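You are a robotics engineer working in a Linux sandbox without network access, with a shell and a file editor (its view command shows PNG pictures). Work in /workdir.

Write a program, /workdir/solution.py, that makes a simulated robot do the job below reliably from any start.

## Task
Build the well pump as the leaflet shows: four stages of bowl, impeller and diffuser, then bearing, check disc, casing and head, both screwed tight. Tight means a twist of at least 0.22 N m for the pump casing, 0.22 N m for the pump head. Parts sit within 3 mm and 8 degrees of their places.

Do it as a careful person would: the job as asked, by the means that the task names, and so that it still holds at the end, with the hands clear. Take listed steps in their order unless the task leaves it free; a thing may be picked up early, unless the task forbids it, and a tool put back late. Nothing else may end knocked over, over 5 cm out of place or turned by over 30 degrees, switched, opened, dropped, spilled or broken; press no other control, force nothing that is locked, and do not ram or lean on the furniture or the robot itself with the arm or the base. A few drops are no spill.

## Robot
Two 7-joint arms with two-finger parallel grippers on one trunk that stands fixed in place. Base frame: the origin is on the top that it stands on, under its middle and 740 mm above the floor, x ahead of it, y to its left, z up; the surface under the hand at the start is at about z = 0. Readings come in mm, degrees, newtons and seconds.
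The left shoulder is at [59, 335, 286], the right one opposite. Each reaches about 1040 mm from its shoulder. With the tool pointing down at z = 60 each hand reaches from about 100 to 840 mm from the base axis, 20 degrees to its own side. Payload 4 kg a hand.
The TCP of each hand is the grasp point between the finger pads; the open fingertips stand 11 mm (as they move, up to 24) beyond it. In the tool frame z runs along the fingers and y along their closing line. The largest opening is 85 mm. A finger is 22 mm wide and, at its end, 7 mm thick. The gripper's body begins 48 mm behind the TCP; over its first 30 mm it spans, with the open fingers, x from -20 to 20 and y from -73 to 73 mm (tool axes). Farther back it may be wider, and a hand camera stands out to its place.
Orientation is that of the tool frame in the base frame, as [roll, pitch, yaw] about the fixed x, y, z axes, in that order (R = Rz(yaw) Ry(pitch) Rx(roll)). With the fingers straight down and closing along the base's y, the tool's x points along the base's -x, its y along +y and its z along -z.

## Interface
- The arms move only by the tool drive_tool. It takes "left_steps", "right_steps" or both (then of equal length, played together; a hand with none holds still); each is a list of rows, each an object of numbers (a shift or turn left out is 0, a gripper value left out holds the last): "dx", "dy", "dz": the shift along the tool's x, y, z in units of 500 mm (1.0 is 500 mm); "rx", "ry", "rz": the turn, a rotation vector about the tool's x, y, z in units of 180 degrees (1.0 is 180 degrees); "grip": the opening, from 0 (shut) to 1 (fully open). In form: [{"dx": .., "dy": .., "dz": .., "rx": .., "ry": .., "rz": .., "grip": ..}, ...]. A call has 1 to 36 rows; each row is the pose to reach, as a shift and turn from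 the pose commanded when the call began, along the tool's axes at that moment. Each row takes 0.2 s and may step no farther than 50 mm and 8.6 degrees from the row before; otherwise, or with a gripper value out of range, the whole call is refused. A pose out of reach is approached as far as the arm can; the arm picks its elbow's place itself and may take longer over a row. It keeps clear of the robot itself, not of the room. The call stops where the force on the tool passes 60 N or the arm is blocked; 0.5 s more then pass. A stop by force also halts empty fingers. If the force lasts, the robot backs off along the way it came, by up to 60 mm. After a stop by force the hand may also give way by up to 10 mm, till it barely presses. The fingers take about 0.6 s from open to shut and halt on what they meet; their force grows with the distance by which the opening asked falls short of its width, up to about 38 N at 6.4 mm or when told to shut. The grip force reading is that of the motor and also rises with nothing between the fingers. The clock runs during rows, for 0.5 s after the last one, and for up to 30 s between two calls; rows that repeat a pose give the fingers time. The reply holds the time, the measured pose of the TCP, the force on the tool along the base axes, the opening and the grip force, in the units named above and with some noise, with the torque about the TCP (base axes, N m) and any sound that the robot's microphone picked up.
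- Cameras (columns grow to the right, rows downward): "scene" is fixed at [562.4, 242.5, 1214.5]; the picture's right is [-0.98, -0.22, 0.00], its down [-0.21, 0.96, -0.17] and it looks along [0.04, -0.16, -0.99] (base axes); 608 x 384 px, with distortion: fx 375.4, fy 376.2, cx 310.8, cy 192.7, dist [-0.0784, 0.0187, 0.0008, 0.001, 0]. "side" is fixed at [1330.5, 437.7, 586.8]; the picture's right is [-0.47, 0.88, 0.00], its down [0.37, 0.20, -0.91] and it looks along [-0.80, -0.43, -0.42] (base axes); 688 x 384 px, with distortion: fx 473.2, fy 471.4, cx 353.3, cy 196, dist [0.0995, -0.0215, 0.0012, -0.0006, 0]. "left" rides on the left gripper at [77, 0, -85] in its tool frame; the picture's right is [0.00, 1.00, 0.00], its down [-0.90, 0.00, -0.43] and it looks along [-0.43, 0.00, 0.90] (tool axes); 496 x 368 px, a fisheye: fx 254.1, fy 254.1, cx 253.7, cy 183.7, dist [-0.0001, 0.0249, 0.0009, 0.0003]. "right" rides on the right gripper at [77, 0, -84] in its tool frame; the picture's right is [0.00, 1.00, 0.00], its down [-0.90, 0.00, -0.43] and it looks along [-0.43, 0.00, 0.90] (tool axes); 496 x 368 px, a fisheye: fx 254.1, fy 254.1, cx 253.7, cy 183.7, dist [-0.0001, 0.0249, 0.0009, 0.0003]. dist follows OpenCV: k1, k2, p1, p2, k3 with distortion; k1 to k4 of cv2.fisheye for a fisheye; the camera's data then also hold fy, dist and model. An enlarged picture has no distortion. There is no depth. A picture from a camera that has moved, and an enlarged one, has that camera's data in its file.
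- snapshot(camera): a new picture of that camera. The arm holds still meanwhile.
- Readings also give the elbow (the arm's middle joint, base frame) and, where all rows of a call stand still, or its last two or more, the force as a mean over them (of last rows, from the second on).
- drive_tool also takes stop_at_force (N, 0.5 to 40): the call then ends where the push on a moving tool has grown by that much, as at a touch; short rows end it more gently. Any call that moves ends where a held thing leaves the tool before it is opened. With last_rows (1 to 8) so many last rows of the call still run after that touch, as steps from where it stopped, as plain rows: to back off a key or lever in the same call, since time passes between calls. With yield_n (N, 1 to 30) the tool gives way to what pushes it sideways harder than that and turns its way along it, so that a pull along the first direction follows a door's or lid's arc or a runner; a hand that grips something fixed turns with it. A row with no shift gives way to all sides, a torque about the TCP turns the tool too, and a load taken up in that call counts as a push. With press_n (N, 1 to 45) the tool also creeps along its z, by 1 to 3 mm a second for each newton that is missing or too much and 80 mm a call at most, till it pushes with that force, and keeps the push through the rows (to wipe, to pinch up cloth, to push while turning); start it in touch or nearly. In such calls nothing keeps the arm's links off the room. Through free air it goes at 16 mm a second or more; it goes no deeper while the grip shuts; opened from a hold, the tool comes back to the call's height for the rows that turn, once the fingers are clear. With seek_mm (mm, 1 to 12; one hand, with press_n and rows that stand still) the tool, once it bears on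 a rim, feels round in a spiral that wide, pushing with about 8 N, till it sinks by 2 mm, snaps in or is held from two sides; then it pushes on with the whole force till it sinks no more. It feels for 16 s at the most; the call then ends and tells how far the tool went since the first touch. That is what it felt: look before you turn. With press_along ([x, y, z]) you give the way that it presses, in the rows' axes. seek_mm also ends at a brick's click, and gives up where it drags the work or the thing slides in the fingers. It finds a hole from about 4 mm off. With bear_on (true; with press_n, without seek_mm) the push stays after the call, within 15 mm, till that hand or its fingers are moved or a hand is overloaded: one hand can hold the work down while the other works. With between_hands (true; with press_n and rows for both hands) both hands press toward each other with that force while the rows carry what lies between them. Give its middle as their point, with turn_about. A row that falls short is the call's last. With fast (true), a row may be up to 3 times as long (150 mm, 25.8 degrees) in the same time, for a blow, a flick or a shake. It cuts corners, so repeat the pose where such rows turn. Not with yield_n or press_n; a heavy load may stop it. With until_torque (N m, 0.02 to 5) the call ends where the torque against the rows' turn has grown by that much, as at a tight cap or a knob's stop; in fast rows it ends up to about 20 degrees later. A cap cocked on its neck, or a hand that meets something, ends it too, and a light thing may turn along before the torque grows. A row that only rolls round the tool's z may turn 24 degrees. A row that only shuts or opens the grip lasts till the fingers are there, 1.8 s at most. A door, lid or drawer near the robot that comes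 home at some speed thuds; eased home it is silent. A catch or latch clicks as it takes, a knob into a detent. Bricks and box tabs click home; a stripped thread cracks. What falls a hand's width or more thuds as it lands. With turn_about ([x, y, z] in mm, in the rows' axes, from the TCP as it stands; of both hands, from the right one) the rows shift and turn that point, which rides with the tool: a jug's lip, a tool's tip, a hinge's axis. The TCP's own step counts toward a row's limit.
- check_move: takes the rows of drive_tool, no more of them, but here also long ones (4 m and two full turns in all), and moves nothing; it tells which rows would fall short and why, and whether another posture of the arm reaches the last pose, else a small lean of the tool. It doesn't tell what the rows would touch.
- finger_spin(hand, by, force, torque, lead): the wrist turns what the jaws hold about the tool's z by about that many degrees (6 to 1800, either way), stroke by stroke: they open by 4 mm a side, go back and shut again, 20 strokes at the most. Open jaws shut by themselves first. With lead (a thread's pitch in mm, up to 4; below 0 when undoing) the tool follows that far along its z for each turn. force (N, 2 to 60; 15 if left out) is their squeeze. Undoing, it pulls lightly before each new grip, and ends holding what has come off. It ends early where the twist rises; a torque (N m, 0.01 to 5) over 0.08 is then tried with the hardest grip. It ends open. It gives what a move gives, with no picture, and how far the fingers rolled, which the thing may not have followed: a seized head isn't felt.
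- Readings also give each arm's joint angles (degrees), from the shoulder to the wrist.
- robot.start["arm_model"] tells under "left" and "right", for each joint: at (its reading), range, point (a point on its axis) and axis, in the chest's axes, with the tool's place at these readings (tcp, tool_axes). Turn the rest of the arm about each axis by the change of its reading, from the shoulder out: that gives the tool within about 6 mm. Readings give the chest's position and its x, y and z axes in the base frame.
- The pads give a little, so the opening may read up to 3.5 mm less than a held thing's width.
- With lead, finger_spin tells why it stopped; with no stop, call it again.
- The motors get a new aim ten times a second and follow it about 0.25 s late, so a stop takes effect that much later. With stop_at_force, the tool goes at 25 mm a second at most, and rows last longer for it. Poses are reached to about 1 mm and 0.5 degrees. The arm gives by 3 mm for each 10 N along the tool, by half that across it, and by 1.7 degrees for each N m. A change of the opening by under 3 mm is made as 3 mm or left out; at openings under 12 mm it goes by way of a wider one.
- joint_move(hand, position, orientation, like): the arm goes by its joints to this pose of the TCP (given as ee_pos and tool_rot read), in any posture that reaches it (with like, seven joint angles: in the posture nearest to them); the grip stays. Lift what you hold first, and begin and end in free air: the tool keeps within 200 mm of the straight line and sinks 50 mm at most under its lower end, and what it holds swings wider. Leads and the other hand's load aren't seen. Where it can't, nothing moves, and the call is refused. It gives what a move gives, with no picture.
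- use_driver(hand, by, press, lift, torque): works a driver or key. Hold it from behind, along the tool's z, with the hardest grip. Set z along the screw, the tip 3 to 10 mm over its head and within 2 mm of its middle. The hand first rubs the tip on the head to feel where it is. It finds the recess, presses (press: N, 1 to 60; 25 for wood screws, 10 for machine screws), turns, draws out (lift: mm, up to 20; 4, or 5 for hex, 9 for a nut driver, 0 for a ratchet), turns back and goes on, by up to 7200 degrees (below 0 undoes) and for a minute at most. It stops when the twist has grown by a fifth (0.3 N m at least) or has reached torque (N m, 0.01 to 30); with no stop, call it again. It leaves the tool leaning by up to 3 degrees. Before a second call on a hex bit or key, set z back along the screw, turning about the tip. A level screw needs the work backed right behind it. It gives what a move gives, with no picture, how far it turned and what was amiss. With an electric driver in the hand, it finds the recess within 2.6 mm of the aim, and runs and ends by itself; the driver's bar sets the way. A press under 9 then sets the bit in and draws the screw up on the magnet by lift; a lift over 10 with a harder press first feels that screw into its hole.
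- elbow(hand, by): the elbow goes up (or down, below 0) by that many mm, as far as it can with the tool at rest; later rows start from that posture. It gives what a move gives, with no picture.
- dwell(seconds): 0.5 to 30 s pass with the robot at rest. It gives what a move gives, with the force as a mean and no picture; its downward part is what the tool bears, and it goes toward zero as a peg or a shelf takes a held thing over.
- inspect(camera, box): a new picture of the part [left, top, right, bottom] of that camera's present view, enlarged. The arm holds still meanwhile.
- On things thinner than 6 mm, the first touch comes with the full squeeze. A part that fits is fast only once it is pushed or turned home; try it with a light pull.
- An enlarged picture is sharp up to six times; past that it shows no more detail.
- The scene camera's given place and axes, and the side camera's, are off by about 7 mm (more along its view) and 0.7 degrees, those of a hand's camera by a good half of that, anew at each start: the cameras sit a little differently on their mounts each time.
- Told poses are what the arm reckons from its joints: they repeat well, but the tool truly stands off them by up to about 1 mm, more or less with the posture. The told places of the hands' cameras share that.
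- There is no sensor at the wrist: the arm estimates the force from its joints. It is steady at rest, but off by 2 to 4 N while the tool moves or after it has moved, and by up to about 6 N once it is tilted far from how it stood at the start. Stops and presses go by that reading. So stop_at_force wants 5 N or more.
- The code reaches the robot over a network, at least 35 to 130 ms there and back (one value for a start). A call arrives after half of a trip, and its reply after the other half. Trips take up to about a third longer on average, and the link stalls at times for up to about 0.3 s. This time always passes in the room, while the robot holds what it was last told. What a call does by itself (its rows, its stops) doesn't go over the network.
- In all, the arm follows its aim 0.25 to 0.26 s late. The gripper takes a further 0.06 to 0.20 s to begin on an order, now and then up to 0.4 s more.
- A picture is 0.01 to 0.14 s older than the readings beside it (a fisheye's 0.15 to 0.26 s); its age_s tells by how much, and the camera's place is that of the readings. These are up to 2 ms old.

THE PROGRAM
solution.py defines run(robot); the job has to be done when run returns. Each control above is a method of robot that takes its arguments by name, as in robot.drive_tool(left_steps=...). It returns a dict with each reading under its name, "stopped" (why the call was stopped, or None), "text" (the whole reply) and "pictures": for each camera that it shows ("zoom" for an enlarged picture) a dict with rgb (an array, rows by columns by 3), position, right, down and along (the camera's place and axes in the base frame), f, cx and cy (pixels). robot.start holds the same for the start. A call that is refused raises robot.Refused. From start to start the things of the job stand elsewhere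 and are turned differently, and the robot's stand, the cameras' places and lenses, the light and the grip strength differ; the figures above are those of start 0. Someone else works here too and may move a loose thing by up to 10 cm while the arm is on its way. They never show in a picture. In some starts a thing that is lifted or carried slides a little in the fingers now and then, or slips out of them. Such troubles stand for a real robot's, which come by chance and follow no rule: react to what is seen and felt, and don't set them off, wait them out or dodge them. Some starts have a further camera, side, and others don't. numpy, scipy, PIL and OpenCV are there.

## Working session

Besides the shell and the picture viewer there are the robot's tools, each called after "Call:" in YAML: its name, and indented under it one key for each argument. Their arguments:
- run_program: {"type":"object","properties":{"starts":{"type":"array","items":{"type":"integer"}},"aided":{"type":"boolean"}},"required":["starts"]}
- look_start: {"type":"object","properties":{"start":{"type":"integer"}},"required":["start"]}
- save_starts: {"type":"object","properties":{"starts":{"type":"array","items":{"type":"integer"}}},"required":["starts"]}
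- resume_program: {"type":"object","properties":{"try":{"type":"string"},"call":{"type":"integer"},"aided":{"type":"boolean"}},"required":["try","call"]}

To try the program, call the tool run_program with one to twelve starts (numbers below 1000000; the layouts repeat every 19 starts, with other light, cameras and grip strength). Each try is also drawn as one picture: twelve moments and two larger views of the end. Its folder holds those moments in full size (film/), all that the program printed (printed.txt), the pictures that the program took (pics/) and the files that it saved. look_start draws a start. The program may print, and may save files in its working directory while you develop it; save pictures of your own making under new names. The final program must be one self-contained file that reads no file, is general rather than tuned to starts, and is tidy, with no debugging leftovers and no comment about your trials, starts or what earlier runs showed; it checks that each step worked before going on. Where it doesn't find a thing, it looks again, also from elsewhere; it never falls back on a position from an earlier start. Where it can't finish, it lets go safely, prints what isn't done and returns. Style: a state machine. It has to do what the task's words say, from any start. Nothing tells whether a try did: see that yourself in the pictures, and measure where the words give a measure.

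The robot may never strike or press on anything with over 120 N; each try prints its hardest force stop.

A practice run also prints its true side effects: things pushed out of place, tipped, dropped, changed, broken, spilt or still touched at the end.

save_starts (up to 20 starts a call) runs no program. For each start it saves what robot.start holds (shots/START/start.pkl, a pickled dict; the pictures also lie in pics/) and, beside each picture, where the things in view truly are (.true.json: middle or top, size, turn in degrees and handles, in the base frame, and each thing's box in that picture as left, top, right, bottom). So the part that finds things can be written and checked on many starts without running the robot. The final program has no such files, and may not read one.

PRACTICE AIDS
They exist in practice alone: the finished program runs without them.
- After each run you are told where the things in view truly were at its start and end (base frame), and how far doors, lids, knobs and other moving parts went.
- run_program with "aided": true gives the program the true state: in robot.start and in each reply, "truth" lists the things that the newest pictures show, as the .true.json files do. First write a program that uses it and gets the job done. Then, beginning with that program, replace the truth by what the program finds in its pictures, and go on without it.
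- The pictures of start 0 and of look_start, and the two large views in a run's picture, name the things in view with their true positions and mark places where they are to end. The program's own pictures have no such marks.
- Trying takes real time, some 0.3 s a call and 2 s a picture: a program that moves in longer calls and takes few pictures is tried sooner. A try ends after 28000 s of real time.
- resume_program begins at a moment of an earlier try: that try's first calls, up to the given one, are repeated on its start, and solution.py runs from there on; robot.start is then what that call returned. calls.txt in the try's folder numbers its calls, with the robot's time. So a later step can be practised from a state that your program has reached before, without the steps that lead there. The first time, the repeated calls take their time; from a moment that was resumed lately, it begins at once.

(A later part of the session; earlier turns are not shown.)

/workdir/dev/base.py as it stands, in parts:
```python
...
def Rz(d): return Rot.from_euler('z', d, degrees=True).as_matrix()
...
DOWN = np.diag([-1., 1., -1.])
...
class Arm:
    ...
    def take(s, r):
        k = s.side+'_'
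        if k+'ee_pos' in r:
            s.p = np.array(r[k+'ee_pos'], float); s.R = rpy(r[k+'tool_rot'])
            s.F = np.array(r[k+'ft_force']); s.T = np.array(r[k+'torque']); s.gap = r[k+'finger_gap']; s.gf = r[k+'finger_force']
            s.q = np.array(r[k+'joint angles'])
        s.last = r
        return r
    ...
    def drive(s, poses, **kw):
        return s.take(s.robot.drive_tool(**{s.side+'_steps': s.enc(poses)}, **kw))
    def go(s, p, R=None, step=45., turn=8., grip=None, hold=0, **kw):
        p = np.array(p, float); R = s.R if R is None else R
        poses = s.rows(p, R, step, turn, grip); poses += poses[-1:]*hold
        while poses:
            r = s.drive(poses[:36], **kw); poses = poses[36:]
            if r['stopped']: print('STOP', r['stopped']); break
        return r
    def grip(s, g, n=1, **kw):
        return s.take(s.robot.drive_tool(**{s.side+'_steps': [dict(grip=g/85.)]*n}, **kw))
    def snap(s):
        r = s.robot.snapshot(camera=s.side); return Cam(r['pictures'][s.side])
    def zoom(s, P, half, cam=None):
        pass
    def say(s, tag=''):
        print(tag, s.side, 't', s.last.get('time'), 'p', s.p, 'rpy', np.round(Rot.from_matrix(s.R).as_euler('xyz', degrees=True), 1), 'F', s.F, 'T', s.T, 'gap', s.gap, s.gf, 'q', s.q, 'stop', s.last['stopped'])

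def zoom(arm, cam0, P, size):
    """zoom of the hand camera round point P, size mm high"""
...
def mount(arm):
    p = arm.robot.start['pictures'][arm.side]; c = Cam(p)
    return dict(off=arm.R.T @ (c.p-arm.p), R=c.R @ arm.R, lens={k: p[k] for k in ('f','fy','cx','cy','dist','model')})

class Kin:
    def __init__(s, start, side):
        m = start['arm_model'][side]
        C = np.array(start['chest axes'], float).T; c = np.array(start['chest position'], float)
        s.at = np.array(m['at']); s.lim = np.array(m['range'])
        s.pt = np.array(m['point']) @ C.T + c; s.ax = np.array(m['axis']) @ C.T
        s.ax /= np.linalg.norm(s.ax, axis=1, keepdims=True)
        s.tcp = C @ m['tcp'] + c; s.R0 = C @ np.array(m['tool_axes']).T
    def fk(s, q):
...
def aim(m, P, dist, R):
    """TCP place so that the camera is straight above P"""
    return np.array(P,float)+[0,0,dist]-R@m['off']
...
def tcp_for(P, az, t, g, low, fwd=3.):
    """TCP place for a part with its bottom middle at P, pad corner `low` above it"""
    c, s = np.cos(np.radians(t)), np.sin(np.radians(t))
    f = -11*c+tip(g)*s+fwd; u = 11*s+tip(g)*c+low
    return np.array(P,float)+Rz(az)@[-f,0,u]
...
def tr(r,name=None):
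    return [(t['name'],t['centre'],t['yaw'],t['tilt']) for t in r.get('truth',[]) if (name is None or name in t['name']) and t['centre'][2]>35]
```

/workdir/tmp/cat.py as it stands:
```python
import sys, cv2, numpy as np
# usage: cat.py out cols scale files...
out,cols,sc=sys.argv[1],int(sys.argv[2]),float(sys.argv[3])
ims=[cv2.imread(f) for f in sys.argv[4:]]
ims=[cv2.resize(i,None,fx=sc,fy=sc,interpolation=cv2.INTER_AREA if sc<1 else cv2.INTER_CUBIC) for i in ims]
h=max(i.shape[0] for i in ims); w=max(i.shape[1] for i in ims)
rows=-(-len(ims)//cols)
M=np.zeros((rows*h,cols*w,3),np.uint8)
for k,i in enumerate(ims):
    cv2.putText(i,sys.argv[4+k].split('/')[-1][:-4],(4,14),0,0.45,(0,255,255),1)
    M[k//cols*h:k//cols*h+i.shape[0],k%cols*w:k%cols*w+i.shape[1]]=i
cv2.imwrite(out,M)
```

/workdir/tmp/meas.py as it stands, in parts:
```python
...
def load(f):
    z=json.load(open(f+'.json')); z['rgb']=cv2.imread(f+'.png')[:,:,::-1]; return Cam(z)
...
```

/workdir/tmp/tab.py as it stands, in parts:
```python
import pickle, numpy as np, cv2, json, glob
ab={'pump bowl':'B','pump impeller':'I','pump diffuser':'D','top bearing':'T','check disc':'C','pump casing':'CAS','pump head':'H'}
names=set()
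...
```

View /workdir/tmp/a.png

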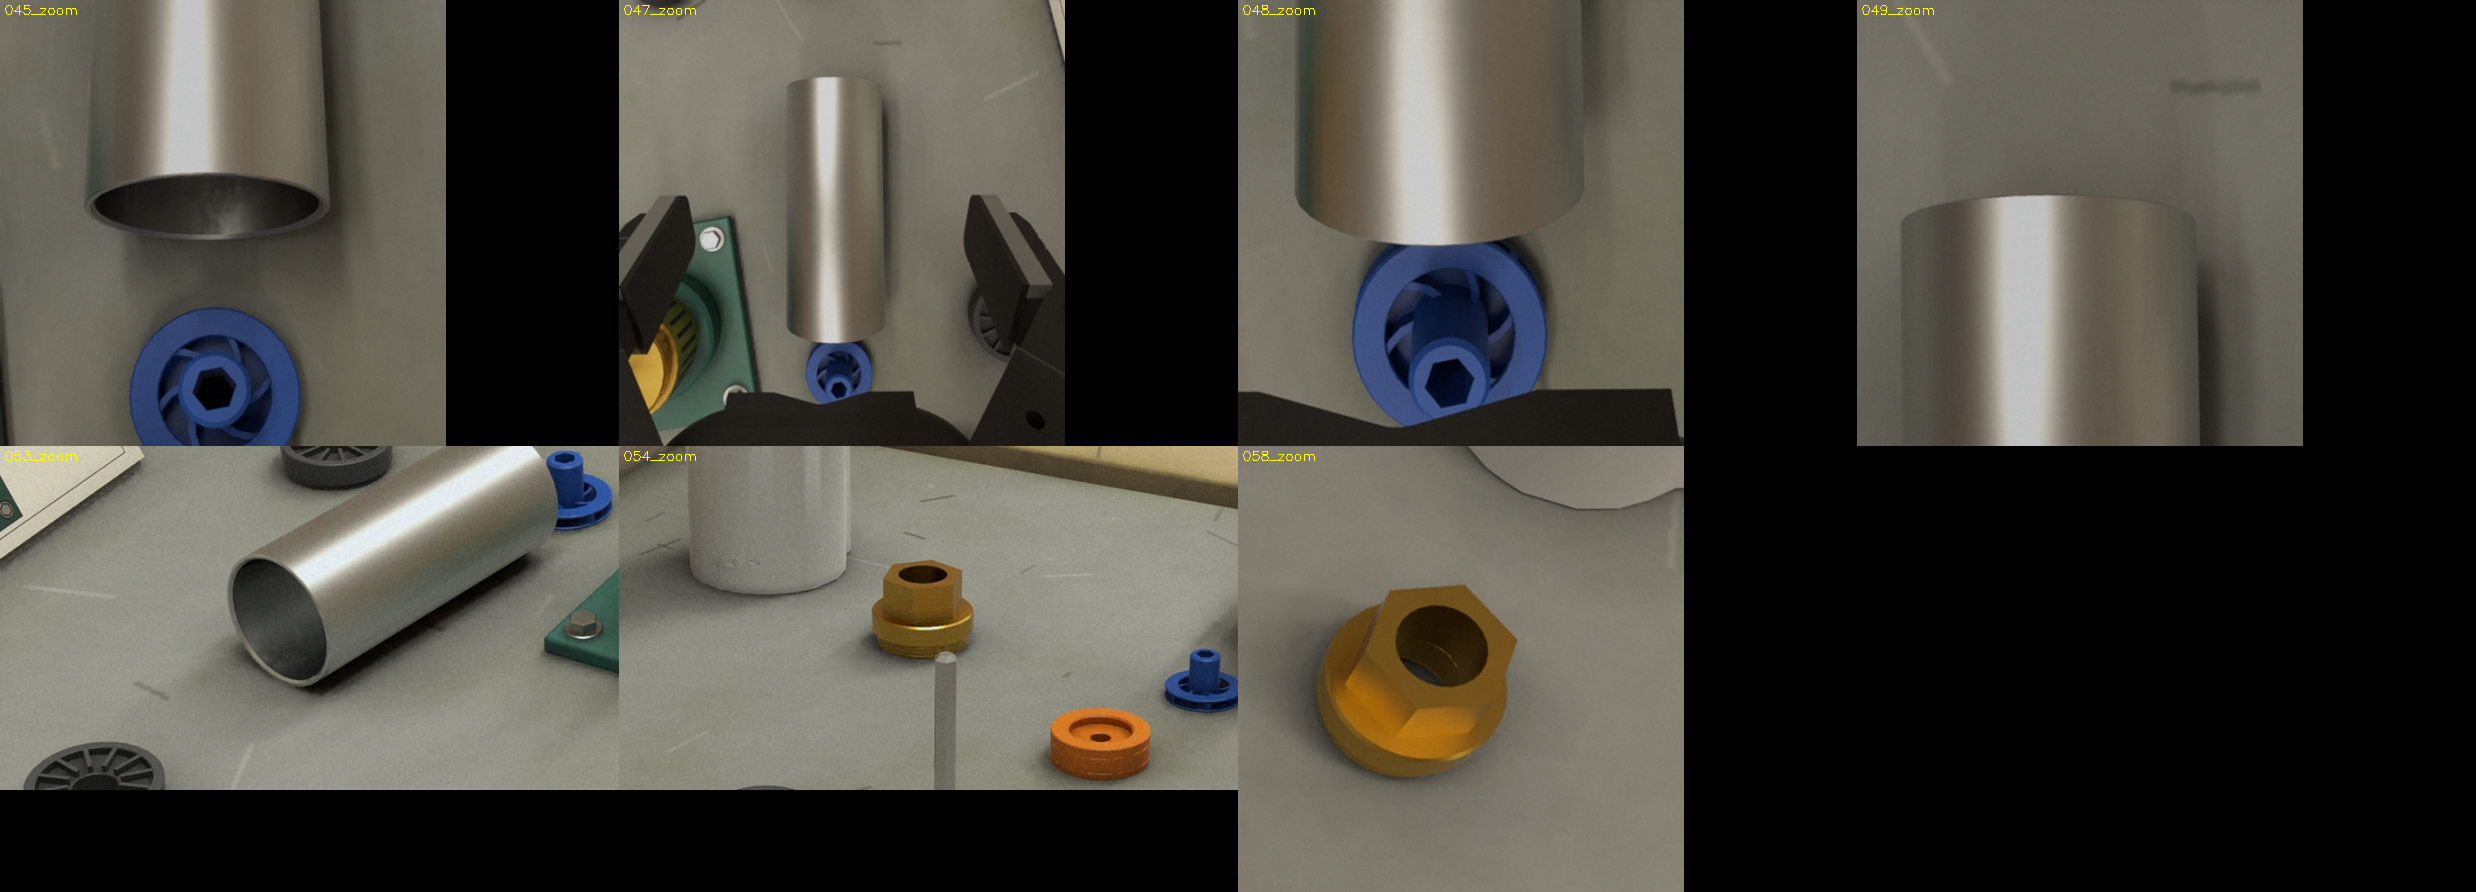

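```bash
cd /workdir; cat > dev/p1_geom.py <<'E'
"""Builds the well pump: four stages, bearing, check disc, casing and head.

The hands work leaning, with their cameras on the upper side.  The shaft then
passes beside the palm, so each part is carried right down to its seat, and the
camera looks straight down on what is held.  Lengths are in mm, angles in degrees.
"""
from dataclasses import dataclass, field, replace

import cv2
import numpy as np
from scipy.ndimage import gaussian_filter1d
from scipy.optimize import least_squares
from scipy.spatial.transform import Rotation

UP = np.array([0.0, 0.0, 1.0])


# ---------------------------------------------------------------- geometry

def norm(v):
    return float(np.linalg.norm(v))


def wrap(angle, period=360.0):
    return (angle + period / 2) % period - period / 2


def heading(angle):
    """The level unit vector(s) at these bearings."""
    a = np.radians(angle)
    return np.stack([np.cos(a), np.sin(a), np.zeros_like(a)], -1)


def bearing(v):
    return float(np.degrees(np.arctan2(v[1], v[0])))


def at_height(p, z):
    return np.array([p[0], p[1], z], float)


def turn(vector):
    """The rotation matrix of a rotation vector."""
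    return Rotation.from_rotvec(vector, degrees=True).as_matrix()


def turn_of(matrix):
    return Rotation.from_matrix(matrix).as_rotvec(degrees=True)


def tool_axes(az, lean):
    """Tool axes with the fingers leaning toward bearing az and the camera on that side."""
    forward, side = heading(az), heading(az - 90.0)
    c, s = np.cos(np.radians(lean)), np.sin(np.radians(lean))
    return np.column_stack([c * forward + s * UP, side, s * forward - c * UP])


@dataclass(frozen=True)
class Pose:
    """A place of the TCP; az is not wrapped, so it also tells which way the wrist is wound."""
    p: np.ndarray
    az: float
    lean: float

    @property
    def axes(self):
        return tool_axes(self.az, self.lean)

    def shifted(self, by):
        return replace(self, p=self.p + by)

    def raised_to(self, z):
        return replace(self, p=at_height(self.p, z))

    def steps_to(self, goal, step=45.0, angle=8.0):
        """Evenly spaced poses after this one, up to the goal."""
        swing = np.hypot(goal.az - self.az, goal.lean - self.lean)
        count = int(max(1, np.ceil(norm(goal.p - self.p) / step), np.ceil(swing / angle)))
        return [Pose(self.p + (goal.p - self.p) * t, self.az + (goal.az - self.az) * t,
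                     self.lean + (goal.lean - self.lean) * t)
                for t in np.arange(1, count + 1) / count]


def finger_tip(gap):
    """How far the fingertips stand beyond the TCP at this opening."""
    return np.sqrt(57.0 ** 2 - (gap / 2 - 5.5) ** 2) - 32.3


class Chain:
    """The kinematics of one arm."""

    def __init__(self, start, side):
        model = start["arm_model"][side]
        chest, origin = np.array(start["chest axes"], float).T, np.array(start["chest position"], float)
        self.zero, self.range = np.array(model["at"]), np.array(model["range"])
        self.points = np.array(model["point"]) @ chest.T + origin
        self.axes = np.array(model["axis"]) @ chest.T
        self.axes /= np.linalg.norm(self.axes, axis=1, keepdims=True)
        self.skew = np.cross(np.eye(3)[None], self.axes[:, None])
        self.skew2 = self.skew @ self.skew
        self.tcp, self.tool = chest @ model["tcp"] + origin, chest @ np.array(model["tool_axes"]).T
        self.shoulder = at_height(self.points[0], self.points[1, 2])

    def forward(self, q):
        """The TCP, the tool's axes, and a point on each joint with that joint's axis."""
        a = np.radians(q - self.zero)[:, None, None]
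        turns = np.eye(3) + np.sin(a) * self.skew + (1 - np.cos(a)) * self.skew2
        r, t = np.eye(3), np.zeros(3)
        points, axes = np.empty((7, 3)), np.empty((7, 3))
        for i in range(7):
            points[i], axes[i] = r @ self.points[i] + t, r @ self.axes[i]
            r = r @ turns[i]
            t = points[i] - r @ self.points[i]
        return r @ self.tcp + t, r @ self.tool, points, axes

    def follow(self, q, pose):
        """The joints after a short step to the pose, with the least joint motion; None if it fails."""
        goal = pose.axes
        for _ in range(5):
            tcp, tool, points, axes = self.forward(q)
            error = np.concatenate([(pose.p - tcp) / 300, np.cross(tool.T, goal.T).sum(0) / 2])
            if norm(error) < 0.006:
                return q
            jacobian = np.vstack([np.cross(axes, tcp - points).T / 300, axes.T])
            q = q + np.degrees(jacobian.T @ np.linalg.solve(jacobian @ jacobian.T + 1e-4 * np.eye(6), error))
        return None

    def slack(self, q):
        """The least distance of a joint from its end; an elbow near straight counts as at its end."""
        return min((q - self.range[:, 0]).min(), (self.range[:, 1] - q).min(), q[3] - 12.0)

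    def body(self, q, gap):
        """Balls [x, y, z, radius] that cover the pads (first six), the hand, the wrist and the links."""
        tcp, tool, points, _ = self.forward(q)
        tip, y = finger_tip(gap), gap / 2
        half = [(6, y + 3.5, tip - 5, 6), (-6, y + 3.5, tip - 5, 6), (0, y + 6, tip - 22, 11),
                (0, y + 14, tip - 45, 16), (0, y / 2 + 32, -46, 17), (0, 52, -68, 22), (0, 18, -70, 23),
                (45, 22, -155, 32)]
        hand = np.array([(x, s * y, z, r) for x, y, z, r in half for s in (1, -1)]
                        + [(82, 0, -96, 22), (0, 0, -112, 42), (0, 0, -155, 46), (0, 0, -205, 46),
                           (0, 0, -255, 48), (0, 0, -309, 55)])
        hand[:, :3] = hand[:, :3] @ tool.T + tcp
        links = np.vstack([np.linspace(points[5], points[3], 6)[1:], np.linspace(points[3], self.shoulder, 7)[1:]])
        return np.vstack([hand, np.column_stack([links, [50, 50, 50, 55, 68, 55, 52, 52, 52, 55, 65]])])
E
cat > dev/p4_room.py <<'E'


# ---------------------------------------------------------------- the room

@dataclass
class Leaflet:
    """The leaflet: the middle of its lower edge and the level direction from there to the wall."""
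    foot: np.ndarray
    back: np.ndarray

    def distance(self, points):
        """How far the points are from the leaflet and from the wall behind it."""
        v = points - self.foot
        depth, across = v @ self.back, np.abs(v @ np.cross(UP, self.back))
        slope = np.radians(LEAFLET_LEAN)
        card = np.max([v[:, 2] * np.sin(slope) - depth * np.cos(slope), across - LEAFLET_WIDTH / 2,
                       v[:, 2] - LEAFLET_HEIGHT * np.cos(slope), -depth], axis=0)
        return np.minimum(card, WALL_BEHIND_LEAFLET - depth)


def upright(p, radius, height):
    """A cylinder [middle, axis, radius, half length] that stands on the table."""
    return np.concatenate([at_height(p, height / 2), UP, [radius, height / 2]])


def cylinder_distance(points, cylinders):
    """The distance of each point from the nearest cylinder."""
    v = points[:, None] - cylinders[:, :3]
    along = (v * cylinders[:, 3:6]).sum(-1)
    out = np.sqrt(np.maximum((v * v).sum(-1) - along ** 2, 0)) - cylinders[:, 6]
    beyond = np.abs(along) - cylinders[:, 7]
    outside = np.hypot(np.maximum(out, 0), np.maximum(beyond, 0))
    return (outside + np.minimum(np.maximum(out, beyond), 0)).min(1)


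class Obstacles:
    """What one arm has to stay clear of."""

    def __init__(self, cylinders, leaflet, own_column, other_arm):
        self.cylinders, self.leaflet = np.array(cylinders), leaflet
        self.own_column, self.other_arm = own_column[None], other_arm

    def clearance(self, balls):
        """The room to spare round the arm, after the margin that each kind of obstacle gets."""
        middles, radii = balls[:, :3], balls[:, 3]
        spare = [cylinder_distance(middles, self.cylinders) - radii,
                 (middles[:, 2] - radii)[6:] - 5,
                 cylinder_distance(middles[:24], self.own_column) - radii[:24] - 10,
                 (np.linalg.norm(middles[:, None] - self.other_arm[:, :3], axis=2)
                  - self.other_arm[:, 3]).min(1) - radii - 20]
        if self.leaflet:
            spare.append(self.leaflet.distance(middles) - radii - 12)
        return min(s.min() for s in spare)


def rehearse(chain, q, start, route, obstacles):
    """Runs a route of (pose, opening) in thought: the last joints and the least room, or None."""
    room, slack = np.inf, np.inf
    for goal, gap in route:
        for pose in start.steps_to(goal, 30.0, 8.0):
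            q = chain.follow(q, pose)
            if q is None:
                return None
            room, slack = min(room, obstacles.clearance(chain.body(q, gap))), min(slack, chain.slack(q))
            if room < 0 or slack < 2:
                return None
        start = goal
    return q, room, slack
E
cat > dev/e5.py <<'E'
LEAFLET_LEAN,LEAFLET_WIDTH,LEAFLET_HEIGHT,WALL_BEHIND_LEAFLET=35,430,310,220
def run(robot):
    np.set_printoptions(precision=1,suppress=True,linewidth=200)
    L=Arm(robot,'left'); Rr=Arm(robot,'right'); mL=mount(L)
    CL=Chain(robot.start,'left'); CR=Chain(robot.start,'right')
    Rr.go([330,-300,400],DOWN)
    S=np.array([485.25,6.3,0.])
    L.go([500,150,300],DOWN); L.go(L.p,Rz(90)@DOWN); L.go(L.p,hand(0,0)); L.go(L.p,hand(22,30))
    cur=[Pose(L.p,22,30)]
    def mv(goal,step=45,grip=None,**kw):
        poses=[(s.p,s.axes,grip) for s in replace(cur[0],p=L.p).steps_to(goal,step)]
        while poses:
            r=L.drive(poses[:36],**kw); poses=poses[36:]
            if r['stopped']: break
        cur[0]=goal
        return r
    things=robot.start['truth']; left=list(things)
    def cycle(name,g,low,seat,H):
        opts=[]
        for t in left:
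            if name not in t['name']: continue
            cyl=[upright(S,78,12),upright(S,30,63),upright([-20,0],60,900)]+[upright(u['centre'],u['size'][0]/2,u['size'][2]) if u['tilt']==0 else np.r_[u['centre'],heading(u['yaw']),28,68] for u in left if u is not t]
            ob=Obstacles(cyl,Leaflet(np.array([700,-270,0.]),np.array([0,-1,0.])),upright(CL.shoulder,50,340),CR.body(Rr.q,85))
            P=at_height(t['centre'],0)
            for lean in (30,38,46):
                for az in (np.arange(-180,150,15.) if name!='impeller' else 22+t['yaw']%60+np.arange(-240,120,60.)):
                    gp=Pose(tcp_for(P,az,lean,g,low),az,lean)
                    o=rehearse(CL,L.q,cur[0],[(gp.raised_to(240),g+20),(gp,g+20)],ob)
                    if o: opts.append((abs(az-22)/10+(lean-30)-min(o[1],15)-min(o[2],20)/2,len(opts),t,gp))
                if opts and opts[-1][2] is t: break
            if opts: break
        _,_,t,gp=min(opts); left.remove(t); P=at_height(t['centre'],0)
        print(name,P,gp.az,gp.lean)
        mv(gp.raised_to(240),grip=g+20); mv(gp.shifted([0,0,20])); mv(gp,step=15); mv(gp); L.grip(0); 
        off=L.R.T@(P-L.p)
        mv(gp.raised_to(240)); R=hand(22,gp.lean); over=Pose(S+[0,0,max(182,seat+10)]-R@off,22,gp.lean)
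        mv(over.raised_to(240)); mv(over); mv(over)
        z0=(L.p+L.R@off)[2]
        if name=='impeller':
            for z in list(np.arange(176,160,-4.))+list(np.arange(155,seat+5,-15.))+[seat+3,seat,seat-2,seat-3]:
                r=mv(over.shifted([0,0,z-z0]),step=3,stop_at_force=38); print('  z',z,L.p+L.R@off,L.F,L.T,r['stopped'],[l for l in r['text'].split('\n') if 'sound' in l or 'hear' in l])
        else:
            r=mv(over.shifted([0,0,seat+5-z0]),step=5,stop_at_force=10); print('  near',L.p+L.R@off,L.F,r['stopped'])
            r=mv(over.shifted([0,0,seat-8-z0]),step=1,stop_at_force=10); print('  seat',L.p+L.R@off,L.F,str(r['stopped'])[:20])
        L.grip(g+12); mv(over.raised_to(250))
        r=robot.inspect(camera='side',box=[320,150,435,265]); print([x for x in tr(r)])
    for k in range(4):
        cycle('bowl',50,1.5,63+25*k,14); cycle('impeller',16,9,68+25*k,25); cycle('diffuser',50,3.5,74+25*k,14)
    cycle('bearing',50,1.5,163,17)
    cycle('check',12,8,176,26)
    robot.snapshot(camera='left')
E
cat dev/p1_geom.py dev/p4_room.py dev/base.py dev/e5.py > solution.py
```

```text
(no output)
```

Call:
run_program:
  starts: [0]
  aided: true

```text
start 0: the program ran to its end; ended at 358 s after 240 calls; force stops 0; side effects: none; picture: runs/007_start0/film.png
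truly, at the start (base frame, mm): pump bowl middle [521.0, 182.0, 7.0], turned -170.0 degrees; pump impeller middle [334.0, 186.0, 12.0], turned -36.0 degrees; pump diffuser middle [714.0, -23.0, 7.0], turned -82.0 degrees; pump bowl middle [632.0, 184.0, 7.0], turned -127.0 degrees; pump impeller middle [113.0, -33.0, 12.0], turned 24.0 degrees; pump diffuser middle [453.0, -207.0, 7.0], turned -106.0 degrees; pump bowl middle [351.0, -31.0, 7.0], turned -29.0 degrees; pump impeller middle [438.0, -97.0, 12.0], turned -120.0 degrees; pump diffuser middle [358.0, -155.0, 7.0], turned -94.0 degrees; pump bowl middle [828.0, -63.0, 7.0], turned -130.0 degrees; pump impeller middle [559.0, 95.0, 12.0], turned 5.0 degrees; pump diffuser middle [712.0, -133.0, 7.0], turned 78.0 degrees; top bearing middle [208.0, -49.0, 9.0], turned -133.0 degrees; check disc middle [401.0, 112.0, 13.0], turned 121.0 degrees; pump casing middle [544.0, -113.0, 28.0], turned -10.0 degrees; pump head middle [117.0, -197.0, 20.0], turned -75.0 degrees
truly, at the end (base frame, mm): pump bowl middle [485.0, 5.0, 70.0], turned -164.0 degrees; pump impeller middle [485.0, 5.0, 80.0], turned -63.0 degrees; pump diffuser middle [485.0, 5.0, 81.0], turned -74.0 degrees; pump bowl middle [485.0, 5.0, 95.0], turned -118.0 degrees; pump impeller middle [485.0, 5.0, 104.0], turned 179.0 degrees; pump diffuser middle [485.0, 5.0, 106.0], turned -53.0 degrees; pump bowl middle [485.0, 5.0, 120.0], turned 86.0 degrees; pump impeller middle [485.0, 5.0, 129.0], turned -119.0 degrees; pump diffuser middle [485.0, 4.0, 131.0], turned -17.0 degrees; pump bowl middle [485.0, 5.0, 145.0], turned -85.0 degrees; pump impeller middle [485.0, 5.0, 154.0], turned -1.0 degrees; pump diffuser middle [485.0, 5.0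, 156.0], turned 100.0 degrees; top bearing middle [486.0, 5.0, 171.0], turned 10.0 degrees; check disc middle [485.0, 6.0, 188.0], turned 53.0 degrees; pump casing middle [544.0, -113.0, 28.0], turned -10.0 degrees; pump head middle [117.0, -197.0, 20.0], turned -75.0 degrees
0, 5.0, 129.0], -119.0, 0), ('pump diffuser', [485.0, 4.0, 131.0], -17.0, 0), ('pump bowl', [485.0, 4.0, 145.0], -85.0, 0), ('pump impeller', [485.0, 5.0, 154.0], -1.0, 0)]
diffuser [ 712. -133.    0.] 0.0 30
  near [485.    6.2 154.4] [ 0.4 -0.6 -0.3] None
  seat [485.4   5.6 149.5] [-0.4  1.   0.6] stopped in row 11 (l
[('pump bowl', [485.0, 5.0, 70.0], -164.0, 0), ('pump impeller', [485.0, 5.0, 80.0], -63.0, 0), ('pump diffuser', [485.0, 5.0, 81.0], -74.0, 0), ('pump bowl', [485.0, 5.0, 95.0], -118.0, 0), ('pump impeller', [485.0, 5.0, 104.0], 179.0, 0), ('pump diffuser', [485.0, 5.0, 106.0], -53.0, 0), ('pump bowl', [485.0, 5.0, 120.0], 86.0, 0), ('pump impeller', [485.0, 5.0, 129.0], -119.0, 0), ('pump diffuser', [485.0, 4.0, 131.0], -17.0, 0), ('pump bowl', [485.0, 5.0, 145.0], -85.0, 0), ('pump impeller', [485.0, 5.0, 154.0], -1.0, 0), ('pump diffuser', [485.0, 5.0, 156.0], 100.0, 0)]
bearing [208. -49.   0.] -120.0 30
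  near [485.    6.1 167.5] [ 0.9 -0.1 -0.4] None
  seat [485.4   5.8 163. ] [-1.3 -0.1  3. ] stopped in row 10 (l
[('pump bowl', [485.0, 5.0, 70.0], -164.0, 0), ('pump impeller', [485.0, 5.0, 80.0], -63.0, 0), ('pump diffuser', [485.0, 5.0, 81.0], -74.0, 0), ('pump bowl', [485.0, 5.0, 95.0], -118.0, 0), ('pump impeller', [485.0, 5.0, 104.0], 179.0, 0), ('pump diffuser', [485.0, 5.0, 106.0], -53.0, 0), ('pump bowl', [485.0, 5.0, 120.0], 86.0, 0), ('pump impeller', [485.0, 5.0, 129.0], -119.0, 0), ('pump diffuser', [485.0, 4.0, 131.0], -17.0, 0), ('pump bowl', [485.0, 5.0, 145.0], -85.0, 0), ('pump impeller', [485.0, 5.0, 154.0], -1.0, 0), ('pump diffuser', [485.0, 5.0, 156.0], 100.0, 0), ('top bearing', [486.0, 5.0, 171.0], 10.0, 0)]
check [401. 112.   0.] 90.0 30
  near [485.7   6.5 180.1] [0.6 0.1 1.3] None
  seat [485.2   6.5 174.6] [-1.3  1.2  1.9] stopped in row 12 (l
[('pump bowl', [485.0, 5.0, 70.0], -164.0, 0), ('pump impeller', [485.0, 5.0, 80.0], -63.0, 0), ('pump diffuser', [485.0, 5.0, 81.0], -74.0, 0), ('pump bowl', [485.0, 5.0, 95.0], -118.0, 0), ('pump impeller', [485.0, 5.0, 104.0], 179.0, 0), ('pump diffuser', [485.0, 5.0, 106.0], -53.0, 0), ('pump bowl', [485.0, 5.0, 120.0], 86.0, 0), ('pump impeller', [485.0, 5.0, 129.0], -119.0, 0), ('pump diffuser', [485.0, 4.0, 131.0], -17.0, 0), ('pump bowl', [485.0, 5.0, 145.0], -85.0, 0), ('pump impeller', [485.0, 5.0, 154.0], -1.0, 0), ('pump diffuser', [485.0, 5.0, 156.0], 100.0, 0), ('top bearing', [486.0, 5.0, 171.0], 10.0, 0), ('check disc', [485.0, 6.0, 188.0], 53.0, 0)]
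```

```bash
cd /workdir; d=$(ls -d runs/* | tail -1); grep -v "^\[('" $d/printed.txt | cut -c1-140 | head -110; tail -1 $d/printed.txt; tail -2 $d/calls.txt
```

```text
bowl [521. 182.   0.] 15.0 30
  near [486.    6.4  67.9] [ 0.4 -0.2  1.3] None
  seat [485.    6.1  63. ] [-0.8  0.6  1.3] stopped in row 12 (l
impeller [334. 186.   0.] 46.0 30
  z 176.0 [484.9   5.7 176.2] [0.8 0.5 2.4] [-0.1  0.3 -0.1] None []
  z 172.0 [485.8   6.9 172.9] [-0.5 -1.2  0.4] [ 0.1 -0.1  0.1] None []
  z 168.0 [485.    5.6 170.9] [-0.4  1.2  6.6] [-0.1  0.1 -0.2] None []
  z 164.0 [485.2   5.2 166.9] [-2.7  1.5 11. ] [ 0.1  0.  -0.2] None []
  z 155.0 [485.5   5.2 160.5] [-3.5  1.5 20.5] [-0.1  0.1 -0.2] None []
  z 140.0 [485.3   5.7 140.3] [-3.7 -0.8 21.7] [ 0.1  0.1 -0. ] None []
  z 125.0 [485.3   5.6 124.7] [-3.3 -1.5 21.5] [ 0.  -0.  -0.2] None []
  z 110.0 [485.6   5.7 111.3] [-3.7 -0.7 20.3] [-0.2 -0.2 -0.3] None []
  z 95.0 [485.4   5.8  95.1] [-1.  -2.8 19.6] [-0.1 -0.  -0.2] None []
  z 80.0 [485.4   5.9  80.7] [ 1.1 -1.3 21.8] [-0.2  0.1 -0.2] None []
  z 71 [485.6   5.6  72. ] [-0.6 -4.8 20.3] [-0.1 -0.2 -0.2] None []
  z 68 [485.6   6.   68. ] [ 1.9 -4.7 21.9] [-0.3  0.1 -0.2] None []
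  z 66 [485.7   5.7  66.3] [ 2.  -3.5 21.5] [-0.3  0.1 -0.3] None []
  z 65 [485.6   5.8  65.5] [ 3.6 -5.4 22.1] [-0.2  0.  -0.2] None []
diffuser [714. -23.   0.] 15.0 30
  near [485.4   5.8  77. ] [-0.8  0.4  3.2] None
  seat [485.6   5.6  74.6] [ 1.8 -0.2  0.7] stopped in row 12 (l
bowl [632. 184.   0.] 15.0 30
  near [484.9   5.7  92.3] [-0.8 -0.5  2.1] None
  seat [485.2   5.7  88.1] [0.  0.6 1. ] stopped in row 13 (l
impeller [113. -33.   0.] -134.0 30
  z 176.0 [485.8   6.  175.5] [0.3 0.6 1.4] [-0.1  0.1 -0.2] None []
  z 172.0 [485.3   6.4 171.6] [ 0.  -0.4  0.9] [ 0.  -0.1 -0.1] None []
  z 168.0 [485.5   6.  170.4] [-0.9  1.5  7.2] [-0.1  0.1 -0.2] None []
  z 164.0 [485.9   5.8 166.8] [-1.6  0.1 11.3] [ 0.1 -0.1 -0.2] None []
  z 155.0 [485.8   5.7 160.7] [-2.7  2.3 22.9] [ 0.  -0.1 -0.3] None []
  z 140.0 [485.7   5.6 139.5] [ 1.3  0.2 23.6] [ 0.   0.4 -0.1] None []
  z 125.0 [485.7   5.7 124.2] [-1.1  0.9 21.6] [ 0.  -0.1 -0.2] None []
  z 110.0 [485.4   6.2 109.8] [ 0.5 -0.9 20.8] [ 0.1 -0.3 -0.2] None []
  z 96 [485.1   6.2  95.9] [ 0.5  0.3 22.5] [-0.2 -0.1 -0.2] None []
  z 93 [485.2   5.9  92.2] [ 2.4 -1.  21.7] [-0.   0.1 -0.1] None []
  z 91 [485.3   6.   91.4] [ 3.1 -2.4 23.1] [ 0.   0.2 -0.1] None []
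  z 90 [485.3   6.   91.2] [ 2.3 -1.8 26.4] [ 0.1  0.2 -0.1] None []
diffuser [ 453. -207.    0.] -30.0 30
  near [485.    6.5 103.7] [-0.6 -0.2  1.5] None
  seat [485.2   6.3  99.8] [-0.2  0.7  1.8] stopped in row 12 (l
bowl [351. -31.   0.] -90.0 30
  near [485.9   7.4 117.4] [0.1 2.2 0.7] None
  seat [484.9   6.3 113. ] [ 1.  -0.8  2.2] stopped in row 11 (l
impeller [438. -97.   0.] 22.0 30
  z 176.0 [485.5   5.3 175.7] [ 1.  -0.2  0.8] [-0.   0.2 -0. ] None []
  z 172.0 [485.3   6.4 172.1] [ 0.6 -1.5  1.7] [-0.   0.2 -0.1] None []
  z 168.0 [485.3   5.4 171. ] [-1.3 -1.1  8.3] [-0.   0.4 -0.1] None []
  z 164.0 [485.    5.5 164.7] [-1.8 -2.1 10.9] [-0.2  0.2 -0.1] None []
  z 155.0 [484.9   5.6 160.4] [-3.5 -1.1 19.7] [-0.   0.1  0. ] None []
  z 140.0 [484.8   5.3 135.1] [-2.4 -1.5 12.4] [-0.1  0.3 -0.2] None []
  z 125.0 [485.1   5.3 124. ] [-5.1 -4.2 13.4] [ 0.2  0.2 -0.1] None []
  z 121 [485.    5.6 120.8] [-5.2 -5.2 15.3] [-0.   0.3 -0.1] None []
  z 118 [484.8   5.7 117.9] [-5.3 -5.2 14.7] [-0.2  0.1 -0.2] None []
  z 116 [485.    5.6 116.1] [-7.5 -3.9 13.7] [-0.2 -0.1 -0.3] None []
  z 115 [485.1   5.5 115.9] [-7.7 -5.3 15.9] [-0.3  0.  -0.3] None []
diffuser [ 358. -155.    0.] -45.0 30
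  near [485.8   6.3 128.4] [-0.9  1.7  2. ] None
  seat [485.6   6.2 124.5] [-1.2 -0.8  2.7] stopped in row 12 (l
bowl [828. -63.   0.] -15.0 38
  near [485.4   6.6 143.3] [ 0.7  0.3 -0.6] None
  seat [485.1   6.2 137.5] [0.7 0.2 1.2] stopped in row 11 (l
impeller [559.  95.   0.] 27.0 30
  z 176.0 [485.1   5.8 176.7] [ 0.9  0.6 -0.3] [-0.1  0.2 -0.2] None []
  z 172.0 [485.2   6.2 172.6] [0.3 0.  1.1] [-0.1  0.2 -0.1] None []
  z 168.0 [485.4   5.3 169.7] [-1.3 -0.1  4.2] [-0.1 -0.1 -0.2] None []
  z 164.0 [485.6   5.4 167.8] [-1.7  0.   9. ] [-0.1 -0.1 -0.3] None []
  z 155.0 [485.8   5.4 160.6] [-1.5 -1.4 19.1] [ 0.1  0.3 -0.1] None []
  z 146 [485.5   5.6 146.4] [-0.9 -3.6 17.3] [ 0.2 -0.1 -0.1] None []
  z 143 [485.7   5.5 143.5] [-1.5 -3.8 17.1] [ 0.  -0.  -0.2] None []
  z 141 [485.5   5.5 141.6] [ 2.3 -4.5 15.9] [-0.1  0.1 -0.2] None []
  z 140 [485.8   5.5 141.2] [ 1.4 -5.5 17.7] [-0.  -0.  -0.2] None []
diffuser [ 712. -133.    0.] 0.0 30
  near [485.    6.2 154.4] [ 0.4 -0.6 -0.3] None
  seat [485.4   5.6 149.5] [-0.4  1.   0.6] stopped in row 11 (l
bearing [208. -49.   0.] -120.0 30
  near [485.    6.1 167.5] [ 0.9 -0.1 -0.4] None
  seat [485.4   5.8 163. ] [-1.3 -0.1  3. ] stopped in row 10 (l
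check [401. 112.   0.] 90.0 30
  near [485.7   6.5 180.1] [0.6 0.1 1.3] None
  seat [485.2   6.5 174.6] [-1.3  1.2  1.9] stopped in row 12 (l
[('pump bowl', [485.0, 5.0, 70.0], -164.0, 0), ('pump impeller', [485.0, 5.0, 80.0], -63.0, 0), ('pump diffuser', [485.0, 5.0, 81.0], -74.0, 0), ('pump bowl', [485.0, 5.0, 95.0], -118.0, 0), ('pump impeller', [485.0, 5.0, 104.0], 179.0, 0), ('pump diffuser', [485.0, 5.0, 106.0], -53.0, 0), ('pump bowl', [485.0, 5.0, 120.0], 86.0, 0), ('pump impeller', [485.0, 5.0, 129.0], -119.0, 0), ('pump diffuser', [485.0, 4.0, 131.0], -17.0, 0), ('pump bowl', [485.0, 5.0, 145.0], -85.0, 0), ('pump impeller', [485.0, 5.0, 154.0], -1.0, 0), ('pump diffuser', [485.0, 5.0, 156.0], 100.0, 0), ('top bearing', [486.0, 5.0, 171.0], 10.0, 0), ('check disc', [485.0, 6.0, 188.0], 53.0, 0)]
239 357.6 s inspect
240 357.7 s snapshot
```

```bash
cd /workdir; cat > dev/e6.py <<'E'
LEAFLET_LEAN,LEAFLET_WIDTH,LEAFLET_HEIGHT,WALL_BEHIND_LEAFLET=35,430,310,220
MODEL=@MODEL@
def run(robot):
    np.set_printoptions(precision=1,suppress=True,linewidth=200)
    r=robot.dwell(seconds=0.5); robot.start.update({k:v for k,v in r.items() if k!='pictures'}); print(list(robot.start))
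    L=Arm(robot,'left'); Rr=Arm(robot,'right'); mL=mount(L)
    CL=Chain(MODEL,'left'); CR=Chain(MODEL,'right')
    S=np.array([485.25,6.0,0.])
    cur=[Pose(L.p,22,30)]
    def mv(goal,step=45,grip=None,**kw):
        poses=[(s.p,s.axes,grip) for s in replace(cur[0],p=L.p).steps_to(goal,step)]
        while poses:
            r=L.drive(poses[:36],**kw); poses=poses[36:]
            if r['stopped']: print(r['stopped']); break
        cur[0]=goal
        return r
    def extra(r): return [l for l in r['text'].split('\n') if not l.startswith(('left_','right_','chest'))]
    def truth():
        r=robot.inspect(camera='side',box=[300,130,460,290]); print([(t['name'],t['centre'],t['yaw'],t['tilt']) for t in r['truth'] if t['name'] in('pump casing','pump head','top bearing','check disc')])
    C=np.array([544,-113,28.]); H=np.array([117,-197,0.])
    ob=Obstacles([upright(S,78,12),upright(S,30,202),upright([-20,0],60,900),upright(H,28,40)],Leaflet(np.array([700,-270,0.]),np.array([0,-1,0.])),upright(CL.shoulder,50,340),CR.body(Rr.q,85))
    gp=Pose(C-tool_axes(-190,-30)@[0,0,5],-190,-30)
    o=rehearse(CL,L.q,cur[0],[(gp.raised_to(260),80),(gp,80)],ob); print(o)
    opts=[]
    for spot in ([544,-113],[600,-100],[640,0],[350,-100],[620,100]):
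        for az in range(-180,100,20):
            sp=Pose(at_height(spot,68)-tool_axes(az,60)@[0,0,5],az,60)
            o2=rehearse(CL,o[0],gp,[(gp.raised_to(300),56),(sp.raised_to(300),56),(sp,56)],ob)
            if o2: opts.append((-min(o2[1],15)-min(o2[2],20),len(opts),sp,at_height(spot,0))); 
    print([(o[0],o[2].az,o[3]) for o in opts])
    _,_,sp,spot=min(opts)
    mv(gp.raised_to(260),grip=80); mv(gp.shifted([0,0,40])); mv(gp,step=15); mv(gp); L.say('at'); L.grip(0); L.say('shut')
    mv(gp.raised_to(100)); L.take(robot.dwell(seconds=1)); L.say('lift'); L.snap()
    mv(gp.raised_to(300)); mv(sp.raised_to(300)); L.say('turned'); L.snap(); truth()
    mv(sp.shifted([0,0,12])); mv(sp.shifted([0,0,-8]),step=2,stop_at_force=7); L.say('set'); print(sp.p); L.grip(80); truth()
    mv(sp.shifted(-sp.axes[:,2]*70)); mv(cur[0].raised_to(250)); 
    look=Pose(aim(mL,spot,300,tool_axes(22,30)),22,30); mv(look); zoom(L,mL,spot+[0,0,136],75); truth()
    r=robot.snapshot(camera='left'); spot=at_height([t['centre'] for t in r['truth'] if t['name']=='pump casing'][0],0)+[0,0.7,0]
    top=Pose(spot+[0,0,136-5],0,0); mv(top.raised_to(200)); mv(top,step=15); mv(top); L.say('top'); L.grip(0); L.say('shut'); 
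    off=spot-L.p
    mv(top.raised_to(345)); L.take(robot.dwell(seconds=1)); L.say('lift'); L.snap()
    over=Pose(S+[0,0,210]-off,0,0); mv(over); mv(over); mv(over.shifted([0,0,-22]),step=10); mv(cur[0]);zoom(L,mL,S+[0,0,190],75); truth()
    mv(over.shifted([0,0,-40]),step=2,stop_at_force=8); L.say('in'); print(L.p+off)
    mv(over.shifted([0,0,-135]),step=5,stop_at_force=10); L.say('down'); print(L.p+off)
    mv(over.shifted([0,0,-165]),step=1,stop_at_force=10); L.say('seat'); print(L.p+off); truth()
    for i in range(3):
        r=L.take(robot.finger_spin(hand='left',by=360,force=30,lead=1.5,torque=0.3)); L.say('spin'); print(extra(r)); truth()
E
python3 - <<'E'
import pickle
d=pickle.load(open('/workdir/shots/0/start.pkl','rb'))
M={k:d[k] for k in('arm_model','chest axes','chest position')}
s=''.join(open('/workdir/dev/'+f).read() for f in('p1_geom.py','p4_room.py','base.py','e6.py')).replace('@MODEL@',repr(M))
open('/workdir/solution.py','w').write(s)
E
```

```text
(no output)
```

Call:
resume_program:
  try: "007_start0"
  call: 240
  aided: true

```text
start 0: the program crashed; ended at 392 s after 23 calls; force stops 0; side effects: none; picture: runs/008_start0/film.png
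truly, at the start (base frame, mm): pump bowl middle [521.0, 182.0, 7.0], turned -170.0 degrees; pump impeller middle [334.0, 186.0, 12.0], turned -36.0 degrees; pump diffuser middle [714.0, -23.0, 7.0], turned -82.0 degrees; pump bowl middle [632.0, 184.0, 7.0], turned -127.0 degrees; pump impeller middle [113.0, -33.0, 12.0], turned 24.0 degrees; pump diffuser middle [453.0, -207.0, 7.0], turned -106.0 degrees; pump bowl middle [351.0, -31.0, 7.0], turned -29.0 degrees; pump impeller middle [438.0, -97.0, 12.0], turned -120.0 degrees; pump diffuser middle [358.0, -155.0, 7.0], turned -94.0 degrees; pump bowl middle [828.0, -63.0, 7.0], turned -130.0 degrees; pump impeller middle [559.0, 95.0, 12.0], turned 5.0 degrees; pump diffuser middle [712.0, -133.0, 7.0], turned 78.0 degrees; top bearing middle [208.0, -49.0, 9.0], turned -133.0 degrees; check disc middle [401.0, 112.0, 13.0], turned 121.0 degrees; pump casing middle [544.0, -113.0, 28.0], turned -10.0 degrees; pump head middle [117.0, -197.0, 20.0], turned -75.0 degrees
truly, at the end (base frame, mm): 
s', 'taken', 'truth', 'pictures', 'arm_model', 'left_mean force', 'right_mean force']
(array([52.6, 52. ,  1.8, 89. , 49.8, 23.8, 94.8]), np.float64(15.93947374084589), np.float64(24.83505062178577))
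[(np.float64(-20.11279710317237), -40, array([ 350., -100.,    0.])), (np.float64(-20.03552426587268), -100, array([620., 100.,   0.])), (np.float64(-27.485614060362536), -80, array([620., 100.,   0.])), (np.float64(-32.74624716457592), -20, array([620., 100.,   0.])), (np.float64(-30.881904571185444), 0, array([620., 100.,   0.]))]
at left t 369.2 p [ 542.8 -112.2   33.4] rpy [179.9  30.1 170.3] F [-0.7  1.1 -0.1] T [-0.1 -0.1 -0.1] gap 80.0 0.1 q [52.6 52.   1.7 88.6 49.8 24.4 94.6] stop None
shut left t 370.9 p [ 542.3 -112.    32.7] rpy [-179.9   29.8  170.4] F [-2.4  2.2 -2.7] T [-0.2 -0.6 -0.1] gap 55.6 37.6 q [52.1 52.1  1.2 88.5 49.5 24.5 95. ] stop None
lift left t 373.6 p [ 541.3 -113.1   99.7] rpy [179.8  30.2 169.8] F [ 0.6  0.5 -4. ] T [ 0.1  0.1 -0. ] gap 55.6 37.0 q [ 49.   45.6  -4.5  87.3  46.5  32.2 101.8] stop None
turned left t 381.2 p [614.9 101.  299. ] rpy [179.8 -59.9 -19.7] F [-0.3 -1.5 -6.2] T [ 0.1 -0.3  0.2] gap 55.6 37.7 q [-15.5  26.4 -53.  119.9 -48.3 -30.7  55.7] stop None
[('top bearing', [486.0, 5.0, 171.0], 10.0, 0), ('check disc', [485.0, 6.0, 188.0], 53.0, 0), ('pump casing', [620.0, 99.0, 297.0], 160.0, 180), ('pump head', [117.0, -197.0, 20.0], -75.0, 0)]
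stopped in row 10 (left hand): the force on the tool changed by as much as was asked; the commanded pose now lies on the row's line, as far along as the tool got
set left t 385.6 p [616.  101.9  69.6] rpy [179.9 -59.9 -19.8] F [-0.6  0.  -2.7] T [ 0. -0.  0.] gap 55.6 37.4 q [ -7.   65.4 -43.7 126.4 -15.8 -67.8  42.8] stop stopped in row 10 (left hand): the force on the tool changed by as much as was asked; the commanded pose now lies on the row's line, as far along as the tool got
[615.9 101.5  70.5]
[]
[]
Traceback (most recent call last):
  File "solution.py", line 407, in run
    r=robot.snapshot(camera='left'); spot=at_height([t['centre'] for t in r['truth'] if t['name']=='pump casing'][0],0)+[0,0.7,0]
                                                    ~~~~~~~~~~~~~~~~~~~~~~~~~~~~~~~~~~~~~~~~~~~~~~~~~~~~~~~~~~~~~^^^
IndexError: list index out of range
```

```bash
cd /workdir; d=$(ls -d runs/* | tail -1); echo $d; cat $d/printed.txt | cut -c1-330 | head -70; tail -12 $d/calls.txt;  python3 tmp/cat.py tmp/a.png 5 0.6 $(ls $d/pics/*.png | grep -v 000_ | tail -15)
```

```text
runs/008_start0
['stopped', 'text', 'time', 'left_ee_pos', 'left_tool_rot', 'left_ft_force', 'left_torque', 'left_finger_gap', 'left_finger_force', 'left_joint angles', 'left_elbow', 'right_ee_pos', 'right_tool_rot', 'right_ft_force', 'right_torque', 'right_finger_gap', 'right_finger_force', 'right_joint angles', 'right_elbow', 'chest position'
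(array([52.6, 52. ,  1.8, 89. , 49.8, 23.8, 94.8]), np.float64(15.93947374084589), np.float64(24.83505062178577))
[(np.float64(-20.11279710317237), -40, array([ 350., -100.,    0.])), (np.float64(-20.03552426587268), -100, array([620., 100.,   0.])), (np.float64(-27.485614060362536), -80, array([620., 100.,   0.])), (np.float64(-32.74624716457592), -20, array([620., 100.,   0.])), (np.float64(-30.881904571185444), 0, array([620., 100.,   0.
at left t 369.2 p [ 542.8 -112.2   33.4] rpy [179.9  30.1 170.3] F [-0.7  1.1 -0.1] T [-0.1 -0.1 -0.1] gap 80.0 0.1 q [52.6 52.   1.7 88.6 49.8 24.4 94.6] stop None
shut left t 370.9 p [ 542.3 -112.    32.7] rpy [-179.9   29.8  170.4] F [-2.4  2.2 -2.7] T [-0.2 -0.6 -0.1] gap 55.6 37.6 q [52.1 52.1  1.2 88.5 49.5 24.5 95. ] stop None
lift left t 373.6 p [ 541.3 -113.1   99.7] rpy [179.8  30.2 169.8] F [ 0.6  0.5 -4. ] T [ 0.1  0.1 -0. ] gap 55.6 37.0 q [ 49.   45.6  -4.5  87.3  46.5  32.2 101.8] stop None
turned left t 381.2 p [614.9 101.  299. ] rpy [179.8 -59.9 -19.7] F [-0.3 -1.5 -6.2] T [ 0.1 -0.3  0.2] gap 55.6 37.7 q [-15.5  26.4 -53.  119.9 -48.3 -30.7  55.7] stop None
[('top bearing', [486.0, 5.0, 171.0], 10.0, 0), ('check disc', [485.0, 6.0, 188.0], 53.0, 0), ('pump casing', [620.0, 99.0, 297.0], 160.0, 180), ('pump head', [117.0, -197.0, 20.0], -75.0, 0)]
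stopped in row 10 (left hand): the force on the tool changed by as much as was asked; the commanded pose now lies on the row's line, as far along as the tool got
set left t 385.6 p [616.  101.9  69.6] rpy [179.9 -59.9 -19.8] F [-0.6  0.  -2.7] T [ 0. -0.  0.] gap 55.6 37.4 q [ -7.   65.4 -43.7 126.4 -15.8 -67.8  42.8] stop stopped in row 10 (left hand): the force on the tool changed by as much as was asked; the commanded pose now lies on the row's line, as far along as the tool got
[615.9 101.5  70.5]
[]
[]
Traceback (most recent call last):
  File "solution.py", line 407, in run
    r=robot.snapshot(camera='left'); spot=at_height([t['centre'] for t in r['truth'] if t['name']=='pump casing'][0],0)+[0,0.7,0]
                                                    ~~~~~~~~~~~~~~~~~~~~~~~~~~~~~~~~~~~~~~~~~~~~~~~~~~~~~~~~~~~~~^^^
IndexError: list index out of range
252 381.3 s snapshot
253 381.4 s inspect
254 383.0 s drive_tool
255 385.6 s drive_tool
256 386.7 s drive_tool
257 386.8 s inspect
258 387.8 s drive_tool
259 389.2 s drive_tool
260 392.1 s drive_tool
261 392.2 s inspect
262 392.2 s inspect
263 392.3 s snapshot
```

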